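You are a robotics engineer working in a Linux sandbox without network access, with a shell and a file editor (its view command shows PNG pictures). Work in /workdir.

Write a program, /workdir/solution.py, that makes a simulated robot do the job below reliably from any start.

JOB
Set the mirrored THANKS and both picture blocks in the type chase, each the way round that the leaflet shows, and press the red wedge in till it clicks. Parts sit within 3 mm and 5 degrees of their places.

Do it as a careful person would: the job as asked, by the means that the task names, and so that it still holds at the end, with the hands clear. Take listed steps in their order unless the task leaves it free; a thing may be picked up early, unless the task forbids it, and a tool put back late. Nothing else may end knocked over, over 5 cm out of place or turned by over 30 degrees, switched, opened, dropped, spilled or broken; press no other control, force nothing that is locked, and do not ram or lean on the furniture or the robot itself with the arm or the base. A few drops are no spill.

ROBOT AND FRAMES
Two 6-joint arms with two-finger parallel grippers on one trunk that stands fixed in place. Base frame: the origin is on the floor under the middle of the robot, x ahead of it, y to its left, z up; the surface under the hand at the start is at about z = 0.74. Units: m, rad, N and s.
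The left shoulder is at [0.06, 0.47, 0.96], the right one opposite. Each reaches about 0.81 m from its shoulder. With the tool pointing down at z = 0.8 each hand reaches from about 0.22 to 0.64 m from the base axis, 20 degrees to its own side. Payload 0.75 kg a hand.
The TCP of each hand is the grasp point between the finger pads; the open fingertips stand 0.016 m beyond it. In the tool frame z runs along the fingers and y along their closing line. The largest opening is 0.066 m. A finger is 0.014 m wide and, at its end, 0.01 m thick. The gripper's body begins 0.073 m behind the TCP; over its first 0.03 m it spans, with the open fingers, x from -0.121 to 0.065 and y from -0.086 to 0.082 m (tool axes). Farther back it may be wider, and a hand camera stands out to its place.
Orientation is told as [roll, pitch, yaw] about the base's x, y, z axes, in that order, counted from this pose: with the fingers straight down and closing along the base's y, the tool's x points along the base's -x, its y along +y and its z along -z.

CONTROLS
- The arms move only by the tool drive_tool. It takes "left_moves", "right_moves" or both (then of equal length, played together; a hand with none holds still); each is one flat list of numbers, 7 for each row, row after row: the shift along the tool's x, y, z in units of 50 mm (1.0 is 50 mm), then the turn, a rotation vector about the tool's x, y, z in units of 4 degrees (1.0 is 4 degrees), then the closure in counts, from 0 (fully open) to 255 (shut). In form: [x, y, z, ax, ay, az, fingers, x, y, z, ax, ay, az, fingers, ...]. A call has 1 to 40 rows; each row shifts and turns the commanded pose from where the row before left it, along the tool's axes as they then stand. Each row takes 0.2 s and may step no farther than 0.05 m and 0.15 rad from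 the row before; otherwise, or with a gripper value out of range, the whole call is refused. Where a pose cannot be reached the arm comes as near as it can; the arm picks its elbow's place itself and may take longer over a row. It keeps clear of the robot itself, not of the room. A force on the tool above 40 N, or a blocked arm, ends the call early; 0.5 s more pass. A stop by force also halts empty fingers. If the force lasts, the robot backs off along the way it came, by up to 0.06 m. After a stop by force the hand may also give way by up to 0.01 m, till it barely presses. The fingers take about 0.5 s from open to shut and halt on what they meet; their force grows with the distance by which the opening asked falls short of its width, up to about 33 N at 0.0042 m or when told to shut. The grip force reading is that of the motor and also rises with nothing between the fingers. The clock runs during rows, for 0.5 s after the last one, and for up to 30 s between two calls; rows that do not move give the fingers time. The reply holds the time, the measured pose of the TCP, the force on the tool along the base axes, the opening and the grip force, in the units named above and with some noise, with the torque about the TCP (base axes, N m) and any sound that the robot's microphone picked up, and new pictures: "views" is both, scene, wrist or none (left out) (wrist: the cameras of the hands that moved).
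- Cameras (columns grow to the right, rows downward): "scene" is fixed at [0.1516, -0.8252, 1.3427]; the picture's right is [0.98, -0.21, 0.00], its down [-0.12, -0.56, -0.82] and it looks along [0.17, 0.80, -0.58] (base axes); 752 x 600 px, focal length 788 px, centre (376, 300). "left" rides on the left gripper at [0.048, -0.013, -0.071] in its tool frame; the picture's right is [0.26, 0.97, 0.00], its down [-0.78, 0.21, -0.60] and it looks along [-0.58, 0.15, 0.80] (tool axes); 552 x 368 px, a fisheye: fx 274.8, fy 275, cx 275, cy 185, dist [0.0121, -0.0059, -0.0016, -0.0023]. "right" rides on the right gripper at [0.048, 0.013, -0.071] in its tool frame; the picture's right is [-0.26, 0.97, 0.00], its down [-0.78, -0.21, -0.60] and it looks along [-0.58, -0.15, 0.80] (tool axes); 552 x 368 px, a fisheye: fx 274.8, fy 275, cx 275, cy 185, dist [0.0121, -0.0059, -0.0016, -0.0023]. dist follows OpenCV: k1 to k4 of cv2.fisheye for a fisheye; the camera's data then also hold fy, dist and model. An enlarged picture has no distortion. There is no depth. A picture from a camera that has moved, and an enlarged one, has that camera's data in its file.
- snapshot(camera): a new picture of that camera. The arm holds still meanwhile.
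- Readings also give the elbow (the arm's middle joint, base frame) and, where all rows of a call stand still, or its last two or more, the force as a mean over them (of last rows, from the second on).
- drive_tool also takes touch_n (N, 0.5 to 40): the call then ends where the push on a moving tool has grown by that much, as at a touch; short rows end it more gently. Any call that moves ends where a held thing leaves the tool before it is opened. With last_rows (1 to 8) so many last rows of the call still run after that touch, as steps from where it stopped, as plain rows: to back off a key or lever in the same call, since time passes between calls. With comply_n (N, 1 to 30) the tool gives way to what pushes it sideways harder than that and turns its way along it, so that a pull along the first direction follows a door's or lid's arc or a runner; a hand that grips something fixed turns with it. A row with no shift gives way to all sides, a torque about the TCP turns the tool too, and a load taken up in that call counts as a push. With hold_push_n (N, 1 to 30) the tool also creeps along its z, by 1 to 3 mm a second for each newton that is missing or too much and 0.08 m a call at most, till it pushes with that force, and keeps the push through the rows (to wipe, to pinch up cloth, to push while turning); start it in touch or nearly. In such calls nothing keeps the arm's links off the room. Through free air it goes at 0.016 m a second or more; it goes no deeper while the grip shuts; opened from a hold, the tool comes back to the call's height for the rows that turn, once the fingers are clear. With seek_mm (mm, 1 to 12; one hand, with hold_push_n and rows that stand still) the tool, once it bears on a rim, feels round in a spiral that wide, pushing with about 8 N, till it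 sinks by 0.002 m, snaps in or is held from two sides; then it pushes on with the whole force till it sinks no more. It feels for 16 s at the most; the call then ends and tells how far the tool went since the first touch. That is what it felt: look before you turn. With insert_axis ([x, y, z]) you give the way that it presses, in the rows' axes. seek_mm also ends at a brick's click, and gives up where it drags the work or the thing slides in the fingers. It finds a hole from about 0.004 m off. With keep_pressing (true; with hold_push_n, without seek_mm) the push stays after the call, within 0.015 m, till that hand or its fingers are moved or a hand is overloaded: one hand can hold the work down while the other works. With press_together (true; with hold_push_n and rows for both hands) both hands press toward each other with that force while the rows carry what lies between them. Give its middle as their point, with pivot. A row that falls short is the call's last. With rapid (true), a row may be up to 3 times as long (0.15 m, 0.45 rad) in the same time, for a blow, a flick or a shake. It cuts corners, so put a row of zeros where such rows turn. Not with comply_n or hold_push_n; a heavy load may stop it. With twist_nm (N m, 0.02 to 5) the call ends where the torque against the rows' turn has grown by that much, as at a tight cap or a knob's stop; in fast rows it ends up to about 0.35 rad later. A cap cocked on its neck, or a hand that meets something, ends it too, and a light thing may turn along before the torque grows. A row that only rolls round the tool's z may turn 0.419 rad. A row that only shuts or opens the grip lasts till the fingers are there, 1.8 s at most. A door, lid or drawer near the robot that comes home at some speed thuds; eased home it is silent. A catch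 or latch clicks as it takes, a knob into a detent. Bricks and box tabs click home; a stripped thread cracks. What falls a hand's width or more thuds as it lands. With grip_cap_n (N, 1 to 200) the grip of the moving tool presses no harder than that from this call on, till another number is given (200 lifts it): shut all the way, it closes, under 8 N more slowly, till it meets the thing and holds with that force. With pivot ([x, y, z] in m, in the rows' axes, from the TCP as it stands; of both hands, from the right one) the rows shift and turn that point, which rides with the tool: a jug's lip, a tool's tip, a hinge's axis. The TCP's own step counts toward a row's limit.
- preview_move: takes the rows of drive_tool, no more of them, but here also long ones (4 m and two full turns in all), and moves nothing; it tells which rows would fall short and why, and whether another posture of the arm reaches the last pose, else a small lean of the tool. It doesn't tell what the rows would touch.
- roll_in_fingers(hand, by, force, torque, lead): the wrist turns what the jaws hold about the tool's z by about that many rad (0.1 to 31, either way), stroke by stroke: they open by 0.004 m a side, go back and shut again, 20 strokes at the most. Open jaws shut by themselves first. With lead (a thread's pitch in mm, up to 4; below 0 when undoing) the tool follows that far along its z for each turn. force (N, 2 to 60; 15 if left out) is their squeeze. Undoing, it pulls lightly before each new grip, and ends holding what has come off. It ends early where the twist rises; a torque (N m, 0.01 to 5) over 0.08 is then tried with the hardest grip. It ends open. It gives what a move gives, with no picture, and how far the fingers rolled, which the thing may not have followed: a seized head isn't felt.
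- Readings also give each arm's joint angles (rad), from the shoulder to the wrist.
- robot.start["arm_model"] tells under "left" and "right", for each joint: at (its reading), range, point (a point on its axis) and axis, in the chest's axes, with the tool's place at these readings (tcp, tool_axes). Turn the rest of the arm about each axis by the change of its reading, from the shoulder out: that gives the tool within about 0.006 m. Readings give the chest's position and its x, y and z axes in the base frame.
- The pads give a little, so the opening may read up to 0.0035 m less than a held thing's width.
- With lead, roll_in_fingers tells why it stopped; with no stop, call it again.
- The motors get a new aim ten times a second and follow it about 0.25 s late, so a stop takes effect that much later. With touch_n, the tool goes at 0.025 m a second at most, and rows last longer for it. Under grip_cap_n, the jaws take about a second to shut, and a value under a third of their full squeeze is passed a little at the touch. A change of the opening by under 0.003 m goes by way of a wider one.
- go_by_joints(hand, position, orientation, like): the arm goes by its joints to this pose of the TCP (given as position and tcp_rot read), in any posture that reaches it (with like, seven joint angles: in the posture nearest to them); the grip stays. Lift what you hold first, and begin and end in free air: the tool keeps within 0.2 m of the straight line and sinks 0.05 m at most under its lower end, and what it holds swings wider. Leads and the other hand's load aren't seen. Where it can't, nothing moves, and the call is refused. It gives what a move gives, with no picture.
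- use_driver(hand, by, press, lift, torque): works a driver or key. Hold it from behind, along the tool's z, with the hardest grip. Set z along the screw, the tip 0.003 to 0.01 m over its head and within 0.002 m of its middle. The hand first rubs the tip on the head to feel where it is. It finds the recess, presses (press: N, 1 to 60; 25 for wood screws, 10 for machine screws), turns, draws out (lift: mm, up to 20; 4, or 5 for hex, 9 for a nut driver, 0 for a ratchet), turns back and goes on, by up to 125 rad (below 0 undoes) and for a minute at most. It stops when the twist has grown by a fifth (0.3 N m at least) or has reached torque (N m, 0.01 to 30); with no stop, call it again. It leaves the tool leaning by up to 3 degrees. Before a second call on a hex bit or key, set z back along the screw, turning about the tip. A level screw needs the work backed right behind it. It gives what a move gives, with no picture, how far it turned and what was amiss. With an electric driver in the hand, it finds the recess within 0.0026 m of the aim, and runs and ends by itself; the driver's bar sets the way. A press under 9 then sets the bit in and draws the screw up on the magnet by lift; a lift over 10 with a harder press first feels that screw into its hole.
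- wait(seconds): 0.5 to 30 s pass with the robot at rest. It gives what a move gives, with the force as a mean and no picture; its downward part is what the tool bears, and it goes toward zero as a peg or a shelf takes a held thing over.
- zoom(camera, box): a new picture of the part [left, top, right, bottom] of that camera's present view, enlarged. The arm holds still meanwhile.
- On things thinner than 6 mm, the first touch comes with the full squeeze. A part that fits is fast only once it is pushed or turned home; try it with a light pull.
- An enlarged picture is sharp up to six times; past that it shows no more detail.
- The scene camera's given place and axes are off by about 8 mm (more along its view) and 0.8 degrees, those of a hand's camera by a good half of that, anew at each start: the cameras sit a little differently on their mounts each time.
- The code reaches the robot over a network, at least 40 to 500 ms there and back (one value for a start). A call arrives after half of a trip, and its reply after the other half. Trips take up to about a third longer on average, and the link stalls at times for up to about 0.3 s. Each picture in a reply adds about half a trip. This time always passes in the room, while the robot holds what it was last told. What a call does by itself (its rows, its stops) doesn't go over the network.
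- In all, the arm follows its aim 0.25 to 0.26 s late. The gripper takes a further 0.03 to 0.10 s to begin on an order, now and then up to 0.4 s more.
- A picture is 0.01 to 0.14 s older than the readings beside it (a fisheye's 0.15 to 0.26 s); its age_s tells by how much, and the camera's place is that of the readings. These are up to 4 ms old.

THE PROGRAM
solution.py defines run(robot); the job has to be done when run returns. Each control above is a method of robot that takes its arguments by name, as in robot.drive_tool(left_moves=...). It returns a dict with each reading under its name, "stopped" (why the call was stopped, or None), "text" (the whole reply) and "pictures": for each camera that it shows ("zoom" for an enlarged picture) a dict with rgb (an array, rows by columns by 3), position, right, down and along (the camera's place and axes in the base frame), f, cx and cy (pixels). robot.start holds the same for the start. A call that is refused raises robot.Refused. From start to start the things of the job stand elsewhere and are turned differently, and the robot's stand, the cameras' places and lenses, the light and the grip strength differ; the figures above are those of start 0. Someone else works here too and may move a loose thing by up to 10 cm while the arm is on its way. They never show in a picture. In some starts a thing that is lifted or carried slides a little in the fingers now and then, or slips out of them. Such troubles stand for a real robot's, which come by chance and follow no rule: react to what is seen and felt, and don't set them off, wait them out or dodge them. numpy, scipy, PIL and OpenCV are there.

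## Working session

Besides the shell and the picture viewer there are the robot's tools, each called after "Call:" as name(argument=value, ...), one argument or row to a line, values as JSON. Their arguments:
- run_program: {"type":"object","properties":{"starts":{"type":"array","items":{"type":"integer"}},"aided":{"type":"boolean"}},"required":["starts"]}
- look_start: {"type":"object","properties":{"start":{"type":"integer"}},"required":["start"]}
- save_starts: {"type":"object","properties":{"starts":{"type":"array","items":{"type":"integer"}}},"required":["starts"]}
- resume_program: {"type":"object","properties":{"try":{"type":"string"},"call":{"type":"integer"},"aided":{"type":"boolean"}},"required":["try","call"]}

Start 0 reads:
clock: 0.0
left_position: [0.2879, -0.0049, 0.9478]
left_tcp_rot: [0.021, 0.01, -0.007]
left_force: [0.8, -0.4, 0.0]
left_torque: [0.0, -0.01, 0.0]
left_grip_width: 0.0661
left_grasp_force: 0.1
left_joint angles: [1.124, 0.663, 0.0, 0.948, 0.002, 1.553, 1.115]
left_elbow: [0.1582, 0.2626, 1.1592]
right_position: [0.4184, -0.4156, 1.0658]
right_tcp_rot: [-0.005, 0.021, 0.002]
right_force: [-0.9, 0.0, 0.3]
right_torque: [-0.01, 0.0, 0.03]
right_grip_width: 0.0662
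right_grasp_force: 0.1
right_joint angles: [0.152, 0.024, 0.0, 1.522, -0.002, 1.616, 0.148]
right_elbow: [0.126, -0.4575, 1.2584]
chest position: [-0.0002, -0.0, 0.96]
chest axes: [[1.0, 0.0, 0.0], [0.0, 1.0, 0.0], [0.0, 0.0, 1.0]]
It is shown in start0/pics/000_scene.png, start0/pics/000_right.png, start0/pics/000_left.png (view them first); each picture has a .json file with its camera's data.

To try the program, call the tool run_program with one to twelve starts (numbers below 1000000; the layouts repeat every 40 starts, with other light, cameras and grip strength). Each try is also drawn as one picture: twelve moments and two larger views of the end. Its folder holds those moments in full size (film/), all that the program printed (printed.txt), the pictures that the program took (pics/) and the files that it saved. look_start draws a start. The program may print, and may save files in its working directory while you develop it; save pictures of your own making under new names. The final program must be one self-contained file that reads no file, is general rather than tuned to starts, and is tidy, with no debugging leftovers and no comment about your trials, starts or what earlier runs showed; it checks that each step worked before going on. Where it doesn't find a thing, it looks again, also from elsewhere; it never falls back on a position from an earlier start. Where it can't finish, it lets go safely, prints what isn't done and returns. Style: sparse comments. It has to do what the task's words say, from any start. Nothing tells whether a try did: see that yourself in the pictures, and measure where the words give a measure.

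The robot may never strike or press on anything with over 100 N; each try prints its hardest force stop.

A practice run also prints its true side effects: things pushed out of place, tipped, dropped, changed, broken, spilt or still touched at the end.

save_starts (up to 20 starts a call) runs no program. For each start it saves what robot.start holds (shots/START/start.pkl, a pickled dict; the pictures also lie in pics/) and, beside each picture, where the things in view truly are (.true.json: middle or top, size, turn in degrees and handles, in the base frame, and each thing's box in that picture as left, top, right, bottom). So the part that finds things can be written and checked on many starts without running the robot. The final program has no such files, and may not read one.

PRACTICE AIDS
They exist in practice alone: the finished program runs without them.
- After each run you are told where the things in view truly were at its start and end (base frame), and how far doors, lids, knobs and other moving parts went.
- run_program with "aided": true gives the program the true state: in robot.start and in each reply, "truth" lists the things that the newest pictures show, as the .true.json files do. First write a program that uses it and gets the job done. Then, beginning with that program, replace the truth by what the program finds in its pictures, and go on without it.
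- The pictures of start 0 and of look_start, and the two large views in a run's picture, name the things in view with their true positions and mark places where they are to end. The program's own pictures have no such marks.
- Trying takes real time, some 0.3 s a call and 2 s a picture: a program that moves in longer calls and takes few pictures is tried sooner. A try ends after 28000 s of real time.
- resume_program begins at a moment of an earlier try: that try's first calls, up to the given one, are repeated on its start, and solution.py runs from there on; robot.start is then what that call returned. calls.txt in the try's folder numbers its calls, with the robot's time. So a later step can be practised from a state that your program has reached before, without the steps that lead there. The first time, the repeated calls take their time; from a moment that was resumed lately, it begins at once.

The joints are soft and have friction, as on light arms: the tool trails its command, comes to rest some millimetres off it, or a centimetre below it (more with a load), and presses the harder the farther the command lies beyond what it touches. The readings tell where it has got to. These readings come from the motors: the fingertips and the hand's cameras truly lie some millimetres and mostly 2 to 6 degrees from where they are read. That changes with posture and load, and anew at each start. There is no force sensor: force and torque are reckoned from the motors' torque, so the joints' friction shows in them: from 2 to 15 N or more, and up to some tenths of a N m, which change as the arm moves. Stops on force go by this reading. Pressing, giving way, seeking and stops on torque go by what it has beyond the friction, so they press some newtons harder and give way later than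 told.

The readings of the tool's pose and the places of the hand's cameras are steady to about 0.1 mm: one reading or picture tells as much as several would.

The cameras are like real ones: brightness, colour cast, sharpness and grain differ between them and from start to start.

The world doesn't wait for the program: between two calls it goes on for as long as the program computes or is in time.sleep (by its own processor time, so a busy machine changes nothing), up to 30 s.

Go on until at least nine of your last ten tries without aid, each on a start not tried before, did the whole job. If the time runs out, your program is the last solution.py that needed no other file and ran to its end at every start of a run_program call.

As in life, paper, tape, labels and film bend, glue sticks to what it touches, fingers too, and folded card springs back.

```bash
cd /workdir; ls -laR . | head -50; cat start0/pics/*.json; nproc; free -g; python3 -V; pip list 2>/dev/null | head -50
```

```text
.:
total 16
drwxr-xr-x  4 agent agent 4096 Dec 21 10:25 .
drwxr-xr-x 22 root  root  4096 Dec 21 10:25 ..
drwxr-xr-x  2 agent agent 4096 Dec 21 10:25 pics
drwxr-xr-x  3 agent agent 4096 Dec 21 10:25 start0

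./pics:
total 8
drwxr-xr-x 2 agent agent 4096 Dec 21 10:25 .
drwxr-xr-x 4 agent agent 4096 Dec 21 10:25 ..

./start0:
total 12
drwxr-xr-x 3 agent agent 4096 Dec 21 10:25 .
drwxr-xr-x 4 agent agent 4096 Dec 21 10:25 ..
drwxr-xr-x 2 agent agent 4096 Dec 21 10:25 pics

./start0/pics:
total 1204
drwxr-xr-x 2 agent agent   4096 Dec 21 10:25 .
drwxr-xr-x 3 agent agent   4096 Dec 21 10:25 ..
-rw-r--r-- 1 agent agent    277 Jan  1  1970 000_left.json
-rw-r--r-- 1 agent agent 275773 Jan  1  1970 000_left.png
-rw-r--r-- 1 agent agent    276 Jan  1  1970 000_right.json
-rw-r--r-- 1 agent agent 292062 Jan  1  1970 000_right.png
-rw-r--r-- 1 agent agent    198 Jan  1  1970 000_scene.json
-rw-r--r-- 1 agent agent 636582 Jan  1  1970 000_scene.png
{"position": [0.2408, -0.0189, 1.0206], "right": [-0.2487, 0.9684, 0.0207], "down": [0.7827, 0.1884, 0.5931], "along": [0.5705, 0.1637, -0.8049], "f": 274.8, "cx": 275.0, "cy": 185.0, "fy": 275.0, "dist": [0.0121, -0.0059, -0.0016, -0.0023], "model": "fisheye", "age_s": 0.157}{"position": [0.3717, -0.4027, 1.1363], "right": [0.2547, 0.967, -0.011], "down": [0.7876, -0.2008, 0.5826], "along": [0.5612, -0.1571, -0.8127], "f": 274.8, "cx": 275.0, "cy": 185.0, "fy": 275.0, "dist": [0.0121, -0.0059, -0.0016, -0.0023], "model": "fisheye", "age_s": 0.18}{"position": [0.1516, -0.8252, 1.3427], "right": [0.9774, -0.2115, 0.0], "down": [-0.1217, -0.5623, -0.8179], "along": [0.173, 0.7994, -0.5753], "f": 788.2, "cx": 376.0, "cy": 300.0, "age_s": 0.131}2
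               total        used        free      shared  buff/cache   available
Mem:               3           0           3           0           0           3
Swap:              0           0           0
Python 3.13.15
```

View /workdir/start0/pics/000_scene.png

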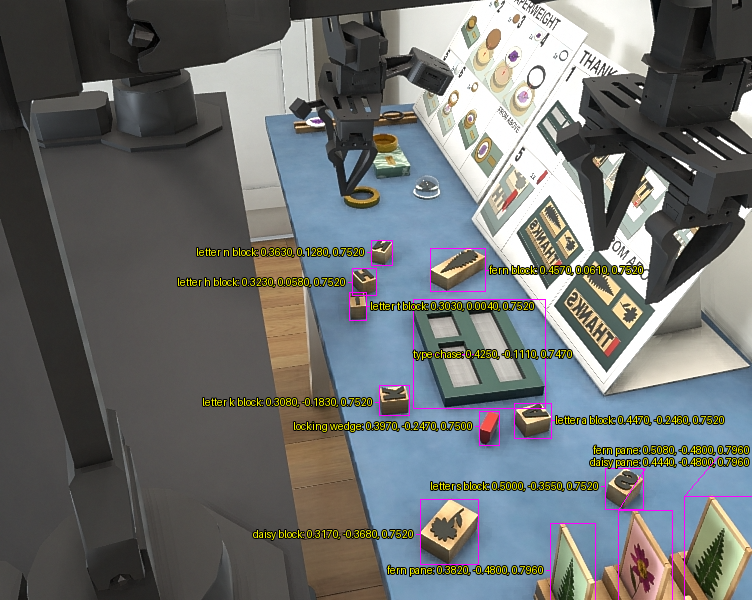

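View /workdir/start0/pics/000_right.png

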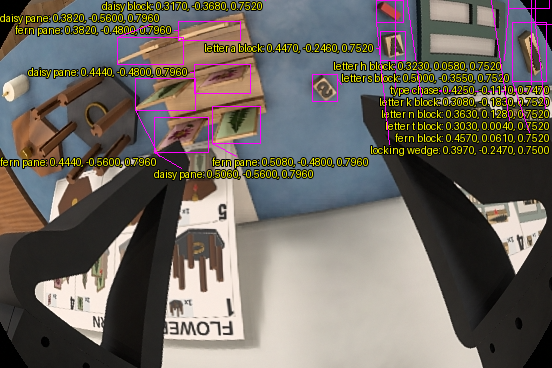

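View /workdir/start0/pics/000_left.png

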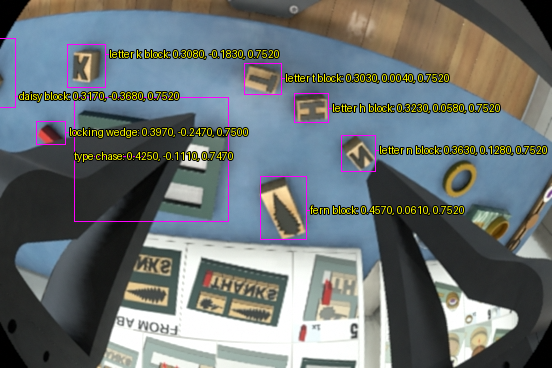

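Call:
save_starts(
  starts=[0,1,2,3,4,5,6,7,8,9,10,11,12,13,14,15,16,17,18,19],
)

```text
shots/0: start.pkl, pics/000_scene.true.json, pics/000_right.true.json, pics/000_left.true.json
shots/1: start.pkl, pics/000_scene.true.json, pics/000_right.true.json, pics/000_left.true.json
shots/2: start.pkl, pics/000_scene.true.json, pics/000_right.true.json, pics/000_left.true.json
shots/3: start.pkl, pics/000_scene.true.json, pics/000_right.true.json, pics/000_left.true.json
shots/4: start.pkl, pics/000_scene.true.json, pics/000_right.true.json, pics/000_left.true.json
shots/5: start.pkl, pics/000_scene.true.json, pics/000_right.true.json, pics/000_left.true.json
shots/6: start.pkl, pics/000_scene.true.json, pics/000_right.true.json, pics/000_left.true.json
shots/7: start.pkl, pics/000_scene.true.json, pics/000_right.true.json, pics/000_left.true.json
shots/8: start.pkl, pics/000_scene.true.json, pics/000_right.true.json, pics/000_left.true.json
shots/9: start.pkl, pics/000_scene.true.json, pics/000_right.true.json, pics/000_left.true.json
shots/10: start.pkl, pics/000_scene.true.json, pics/000_right.true.json, pics/000_left.true.json
shots/11: start.pkl, pics/000_scene.true.json, pics/000_right.true.json, pics/000_left.true.json
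shots/12: start.pkl, pics/000_scene.true.json, pics/000_right.true.json, pics/000_left.true.json
shots/13: start.pkl, pics/000_scene.true.json, pics/000_right.true.json, pics/000_left.true.json
shots/14: start.pkl, pics/000_scene.true.json, pics/000_right.true.json, pics/000_left.true.json
shots/15: start.pkl, pics/000_scene.true.json, pics/000_right.true.json, pics/000_left.true.json
shots/16: start.pkl, pics/000_scene.true.json, pics/000_right.true.json, pics/000_left.true.json
shots/17: start.pkl, pics/000_scene.true.json, pics/000_right.true.json, pics/000_left.true.json
shots/18: start.pkl, pics/000_scene.true.json, pics/000_right.true.json, pics/000_left.true.json
shots/19: start.pkl, pics/000_scene.true.json, pics/000_right.true.json, pics/000_left.true.json
```

Call:
look_start(
  start=1,
)

```text
clock: 0.0
left_position: [0.3525, -0.0049, 0.9716]
left_tcp_rot: [0.017, 0.01, -0.007]
left_force: [-1.1, 1.6, -0.5]
left_torque: [-0.06, -0.03, -0.03]
left_grip_width: 0.066
left_grasp_force: 0.0
left_joint angles: [1.019, 0.881, 0.0, 0.468, 0.0, 1.815, 1.011]
left_elbow: [0.2009, 0.2419, 1.1062]
right_position: [0.3898, -0.3727, 1.0663]
right_tcp_rot: [-0.007, 0.017, 0.003]
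right_force: [-0.4, -1.0, 0.3]
right_torque: [-0.02, -0.02, 0.03]
right_grip_width: 0.0663
right_grasp_force: 0.0
right_joint angles: [0.288, -0.04, 0.0, 1.597, -0.002, 1.602, 0.283]
right_elbow: [0.1061, -0.4552, 1.2645]
chest position: [0.0001, 0.0002, 0.96]
chest axes: [[1.0, 0.0, 0.0], [0.0, 1.0, 0.0], [0.0, 0.0, 1.0]]
pictures: runs/002_start1/pics/000_scene.png, runs/002_start1/pics/000_right.png, runs/002_start1/pics/000_left.png
```

```bash
cd /workdir; ls shots/0 shots/0/pics runs/*; cat shots/0/pics/000_scene.true.json; echo; python3 -c "
import pickle
d=pickle.load(open('shots/0/start.pkl','rb'))
for k,v in d.items():
    if k=='pictures':
        for c,p in v.items(): print(c,{a:(b if a!='rgb' else b.shape) for a,b in p.items()})
    else: print(k,':',v)
"; python3 -c "
import cv2,scipy,numpy,PIL;print(cv2.__version__,scipy.__version__,numpy.__version__,PIL.__version__)"; python3 -c "import matplotlib; print(matplotlib.__version__)"; python3 -c "import torch"; python3 -c "import sklearn"; which gcc g++
```

```text
runs/002_start1:
pics

shots/0:
pics
start.pkl

shots/0/pics:
000_left.json
000_left.png
000_left.true.json
000_right.json
000_right.png
000_right.true.json
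000_scene.json
000_scene.png
000_scene.true.json
{"time_s": 0.0, "things": [{"name": "type chase", "centre": [0.425, -0.111, 0.747], "size": [0.175, 0.116, 0.015], "yaw": 88.0, "tilt": 0, "foot_top_z": [0.74, 0.755], "box": [413, 299, 545, 408]}, {"name": "letter s block", "centre": [0.5, -0.355, 0.752], "size": [0.02, 0.03, 0.023], "yaw": -59.0, "tilt": 0, "foot_top_z": [0.74, 0.763], "box": [605, 468, 643, 509]}, {"name": "letter k block", "centre": [0.308, -0.183, 0.752], "size": [0.022, 0.03, 0.023], "yaw": -95.0, "tilt": 0, "foot_top_z": [0.74, 0.763], "box": [379, 385, 409, 415]}, {"name": "letter n block", "centre": [0.363, 0.128, 0.752], "size": [0.022, 0.03, 0.023], "yaw": -35.0, "tilt": 0, "foot_top_z": [0.74, 0.763], "box": [371, 240, 392, 265]}, {"name": "letter a block", "centre": [0.447, -0.246, 0.752], "size": [0.024, 0.03, 0.023], "yaw": 98.0, "tilt": 0, "foot_top_z": [0.74, 0.763], "box": [514, 403, 551, 438]}, {"name": "letter h block", "centre": [0.323, 0.058, 0.752], "size": [0.021, 0.03, 0.023], "yaw": -163.0, "tilt": 0, "foot_top_z": [0.74, 0.763], "box": [352, 268, 376, 295]}, {"name": "letter t block", "centre": [0.303, 0.004, 0.752], "size": [0.02, 0.03, 0.023], "yaw": -7.0, "tilt": 0, "foot_top_z": [0.74, 0.763], "box": [349, 292, 366, 320]}, {"name": "fern block", "centre": [0.457, 0.061, 0.752], "size": [0.08, 0.032, 0.023], "yaw": -148.0, "tilt": 0, "foot_top_z": [0.74, 0.763], "box": [430, 248, 485, 291]}, {"name": "daisy block", "centre": [0.317, -0.368, 0.752], "size": [0.05, 0.032, 0.023], "yaw": -139.0, "tilt": 0, "foot_top_z": [0.74, 0.763], "box": [420, 499, 478, 564]}, {"name": "locking wedge", "centre": [0.397, -0.247, 0.75], "size": [0.012, 0.03, 0.021], "yaw": 143.0, "tilt": 0, "foot_top_z": [0.74, 0.76], "box": [479, 411, 499, 445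]}, {"name": "daisy pane", "centre": [0.444, -0.48, 0.796], "size": [0.056, 0.004, 0.1], "yaw": -90.0, "tilt": 2, "foot_top_z": [0.746, 0.846], "box": [618, 510, 672, 600]}, {"name": "fern pane", "centre": [0.382, -0.48, 0.796], "size": [0.056, 0.004, 0.1], "yaw": -90.0, "tilt": 2, "foot_top_z": [0.746, 0.846], "box": [550, 523, 595, 600]}, {"name": "fern pane", "centre": [0.508, -0.48, 0.796], "size": [0.056, 0.004, 0.1], "yaw": -90.0, "tilt": 2, "foot_top_z": [0.746, 0.846], "box": [684, 496, 752, 600]}, {"name": "fern pane", "centre": [0.444, -0.56, 0.796], "size": [0.056, 0.004, 0.1], "yaw": -90.0, "tilt": 2, "foot_top_z": [0.746, 0.846]}, {"name": "daisy pane", "centre": [0.382, -0.56, 0.796], "size": [0.056, 0.004, 0.1], "yaw": -90.0, "tilt": 2, "foot_top_z": [0.746, 0.846]}, {"name": "daisy pane", "centre": [0.506, -0.56, 0.796], "size": [0.056, 0.004, 0.1], "yaw": -90.0, "tilt": 2, "foot_top_z": [0.746, 0.846]}]}
stopped : None
text : clock: 0.0
left_position: [0.2879, -0.0049, 0.9478]
left_tcp_rot: [0.021, 0.01, -0.007]
left_force: [0.8, -0.4, 0.0]
left_torque: [0.0, -0.01, 0.0]
left_grip_width: 0.0661
left_grasp_force: 0.1
left_joint angles: [1.124, 0.663, 0.0, 0.948, 0.002, 1.553, 1.115]
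left_elbow: [0.1582, 0.2626, 1.1592]
right_position: [0.4184, -0.4156, 1.0658]
right_tcp_rot: [-0.005, 0.021, 0.002]
right_force: [-0.9, 0.0, 0.3]
right_torque: [-0.01, 0.0, 0.03]
right_grip_width: 0.0662
right_grasp_force: 0.1
right_joint angles: [0.152, 0.024, 0.0, 1.522, -0.002, 1.616, 0.148]
right_elbow: [0.126, -0.4575, 1.2584]
chest position: [-0.0002, -0.0, 0.96]
chest axes: [[1.0, 0.0, 0.0], [0.0, 1.0, 0.0], [0.0, 0.0, 1.0]]
clock : 0.0
left_position : [0.2879, -0.0049, 0.9478]
left_tcp_rot : [0.021, 0.01, -0.007]
left_force : [0.8, -0.4, 0.0]
left_torque : [0.0, -0.01, 0.0]
left_grip_width : 0.0661
left_grasp_force : 0.1
left_joint angles : [1.124, 0.663, 0.0, 0.948, 0.002, 1.553, 1.115]
left_elbow : [0.1582, 0.2626, 1.1592]
right_position : [0.4184, -0.4156, 1.0658]
right_tcp_rot : [-0.005, 0.021, 0.002]
right_force : [-0.9, 0.0, 0.3]
right_torque : [-0.01, 0.0, 0.03]
right_grip_width : 0.0662
right_grasp_force : 0.1
right_joint angles : [0.152, 0.024, 0.0, 1.522, -0.002, 1.616, 0.148]
right_elbow : [0.126, -0.4575, 1.2584]
chest position : [-0.0002, -0.0, 0.96]
chest axes : [[1.0, 0.0, 0.0], [0.0, 1.0, 0.0], [0.0, 0.0, 1.0]]
scene {'position': array([ 0.1516, -0.8252,  1.3427]), 'right': array([ 0.9774, -0.2115,  0.    ]), 'down': array([-0.1217, -0.5623, -0.8179]), 'along': array([ 0.173 ,  0.7994, -0.5753]), 'f': 788.2, 'cx': 376.0, 'cy': 300.0, 'age_s': 0.131, 'rgb': (600, 752, 3)}
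right {'position': array([ 0.3717, -0.4027,  1.1363]), 'right': array([ 0.2547,  0.967 , -0.011 ]), 'down': array([ 0.7876, -0.2008,  0.5826]), 'along': array([ 0.5612, -0.1571, -0.8127]), 'f': 274.8, 'cx': 275.0, 'cy': 185.0, 'fy': 275.0, 'dist': array([ 0.0121, -0.0059, -0.0016, -0.0023]), 'model': 'fisheye', 'age_s': 0.18, 'rgb': (368, 552, 3)}
left {'position': array([ 0.2408, -0.0189,  1.0206]), 'right': array([-0.2487,  0.9684,  0.0207]), 'down': array([0.7827, 0.1884, 0.5931]), 'along': array([ 0.5705,  0.1637, -0.8049]), 'f': 274.8, 'cx': 275.0, 'cy': 185.0, 'fy': 275.0, 'dist': array([ 0.0121, -0.0059, -0.0016, -0.0023]), 'model': 'fisheye', 'age_s': 0.157, 'rgb': (368, 552, 3)}
arm_model : {'left': {'at': [1.12329, 0.66323, 0.0, 0.94789, 0.00105, 1.55369, 1.11579], 'range': [[-3.05433, 3.05433], [-1.81514, 1.22173], [0.0, 0.0], [0.03491, 3.10669], [-3.05433, 3.05433], [-1.8326, 2.19911], [-3.05433, 3.05433]], 'point': [[0.06, 0.47, -0.0481], [0.06, 0.47, 0.0], [0.06, 0.47, 0.0], [0.1602, 0.2612, 0.1997], [0.2467, 0.081, 0.1917], [0.2899, -0.0091, 0.1876], [0.2888, -0.0069, 0.0829]], 'axis': [[0.0, 0.0, -1.0], [0.9015, 0.4327, 0.0], [0.0, 0.0, 0.0], [0.9015, 0.4327, 0.0], [-0.4324, 0.9008, 0.0403], [0.9015, 0.4327, -0.0011], [0.0111, -0.0205, 0.9997]], 'slides': [False, False, False, False, False, False, False], 'tcp': [0.2878, -0.005, -0.0121], 'tool_axes': [[-0.9999, 0.0067, 0.0104], [0.0069, 0.9998, 0.0204], [-0.0103, 0.0205, -0.9997]]}, 'right': {'at': [0.15132, 0.02478, 0.0, 1.52228, -0.0014, 1.616, 0.14853], 'range': [[-3.05433, 3.05433], [-1.81514, 1.22173], [0.0, 0.0], [0.03491, 3.10669], [-3.05433, 3.05433], [-1.8326, 2.19911], [-3.05433, 3.05433]], 'point': [[0.06, -0.47, -0.048], [0.06, -0.47, 0.0], [0.06, -0.47, 0.0], [0.1262, -0.4599, 0.2984], [0.3239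, -0.4298, 0.3031], [0.4227, -0.4147, 0.3055], [0.4205, -0.4152, 0.2008]], 'axis': [[0.0, 0.0, 1.0], [-0.1508, 0.9886, 0.0], [0.0, 0.0, 0.0], [-0.1508, 0.9886, 0.0], [0.9883, 0.1507, 0.0236], [-0.1507, 0.9886, -0.0015], [-0.0211, -0.0047, -0.9998]], 'slides': [False, False, False, False, False, False, False], 'tcp': [0.4186, -0.4156, 0.1058], 'tool_axes': [[-0.9998, -0.002, 0.0203], [-0.0021, 1.0, -0.0046], [-0.0203, -0.0047, -0.9998]]}}
4.12.0 1.16.1 2.3.5 12.3.0Traceback (most recent call last):
  File "<string>", line 1, in <module>
    import matplotlib; print(matplotlib.__version__)
    ^^^^^^^^^^^^^^^^^
ModuleNotFoundError: No module named 'matplotlib'
Traceback (most recent call last):
  File "<string>", line 1, in <module>
    import torch
ModuleNotFoundError: No module named 'torch'
Traceback (most recent call last):
  File "<string>", line 1, in <module>
    import sklearn
ModuleNotFoundError: No module named 'sklearn'
which: no gcc in (/usr/local/sbin:/usr/local/bin:/usr/sbin:/usr/bin:/sbin:/bin)
which: no g++ in (/usr/local/sbin:/usr/local/bin:/usr/sbin:/usr/bin:/sbin:/bin)
```

View /workdir/runs/002_start1/pics/000_scene.png

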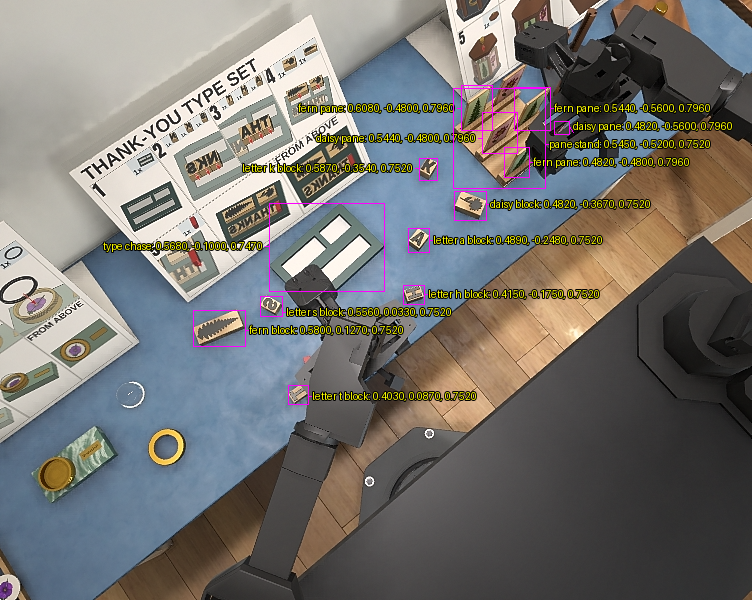

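Call:
save_starts(
  starts=[20,21,22,23,24,25,26,27,28,29,30,31,32,33,34,35,36,37,38,39],
)

```text
shots/20: start.pkl, pics/000_scene.true.json, pics/000_right.true.json, pics/000_left.true.json
shots/21: start.pkl, pics/000_scene.true.json, pics/000_right.true.json, pics/000_left.true.json
shots/22: start.pkl, pics/000_scene.true.json, pics/000_right.true.json, pics/000_left.true.json
shots/23: start.pkl, pics/000_scene.true.json, pics/000_right.true.json, pics/000_left.true.json
shots/24: start.pkl, pics/000_scene.true.json, pics/000_right.true.json, pics/000_left.true.json
shots/25: start.pkl, pics/000_scene.true.json, pics/000_right.true.json, pics/000_left.true.json
shots/26: start.pkl, pics/000_scene.true.json, pics/000_right.true.json, pics/000_left.true.json
shots/27: start.pkl, pics/000_scene.true.json, pics/000_right.true.json, pics/000_left.true.json
shots/28: start.pkl, pics/000_scene.true.json, pics/000_right.true.json, pics/000_left.true.json
shots/29: start.pkl, pics/000_scene.true.json, pics/000_right.true.json, pics/000_left.true.json
shots/30: start.pkl, pics/000_scene.true.json, pics/000_right.true.json, pics/000_left.true.json
shots/31: start.pkl, pics/000_scene.true.json, pics/000_right.true.json, pics/000_left.true.json
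shots/32: start.pkl, pics/000_scene.true.json, pics/000_right.true.json, pics/000_left.true.json
shots/33: start.pkl, pics/000_scene.true.json, pics/000_right.true.json, pics/000_left.true.json
shots/34: start.pkl, pics/000_scene.true.json, pics/000_right.true.json, pics/000_left.true.json
shots/35: start.pkl, pics/000_scene.true.json, pics/000_right.true.json, pics/000_left.true.json
shots/36: start.pkl, pics/000_scene.true.json, pics/000_right.true.json, pics/000_left.true.json
shots/37: start.pkl, pics/000_scene.true.json, pics/000_right.true.json, pics/000_left.true.json
shots/38: start.pkl, pics/000_scene.true.json, pics/000_right.true.json, pics/000_left.true.json
shots/39: start.pkl, pics/000_scene.true.json, pics/000_right.true.json, pics/000_left.true.json
```

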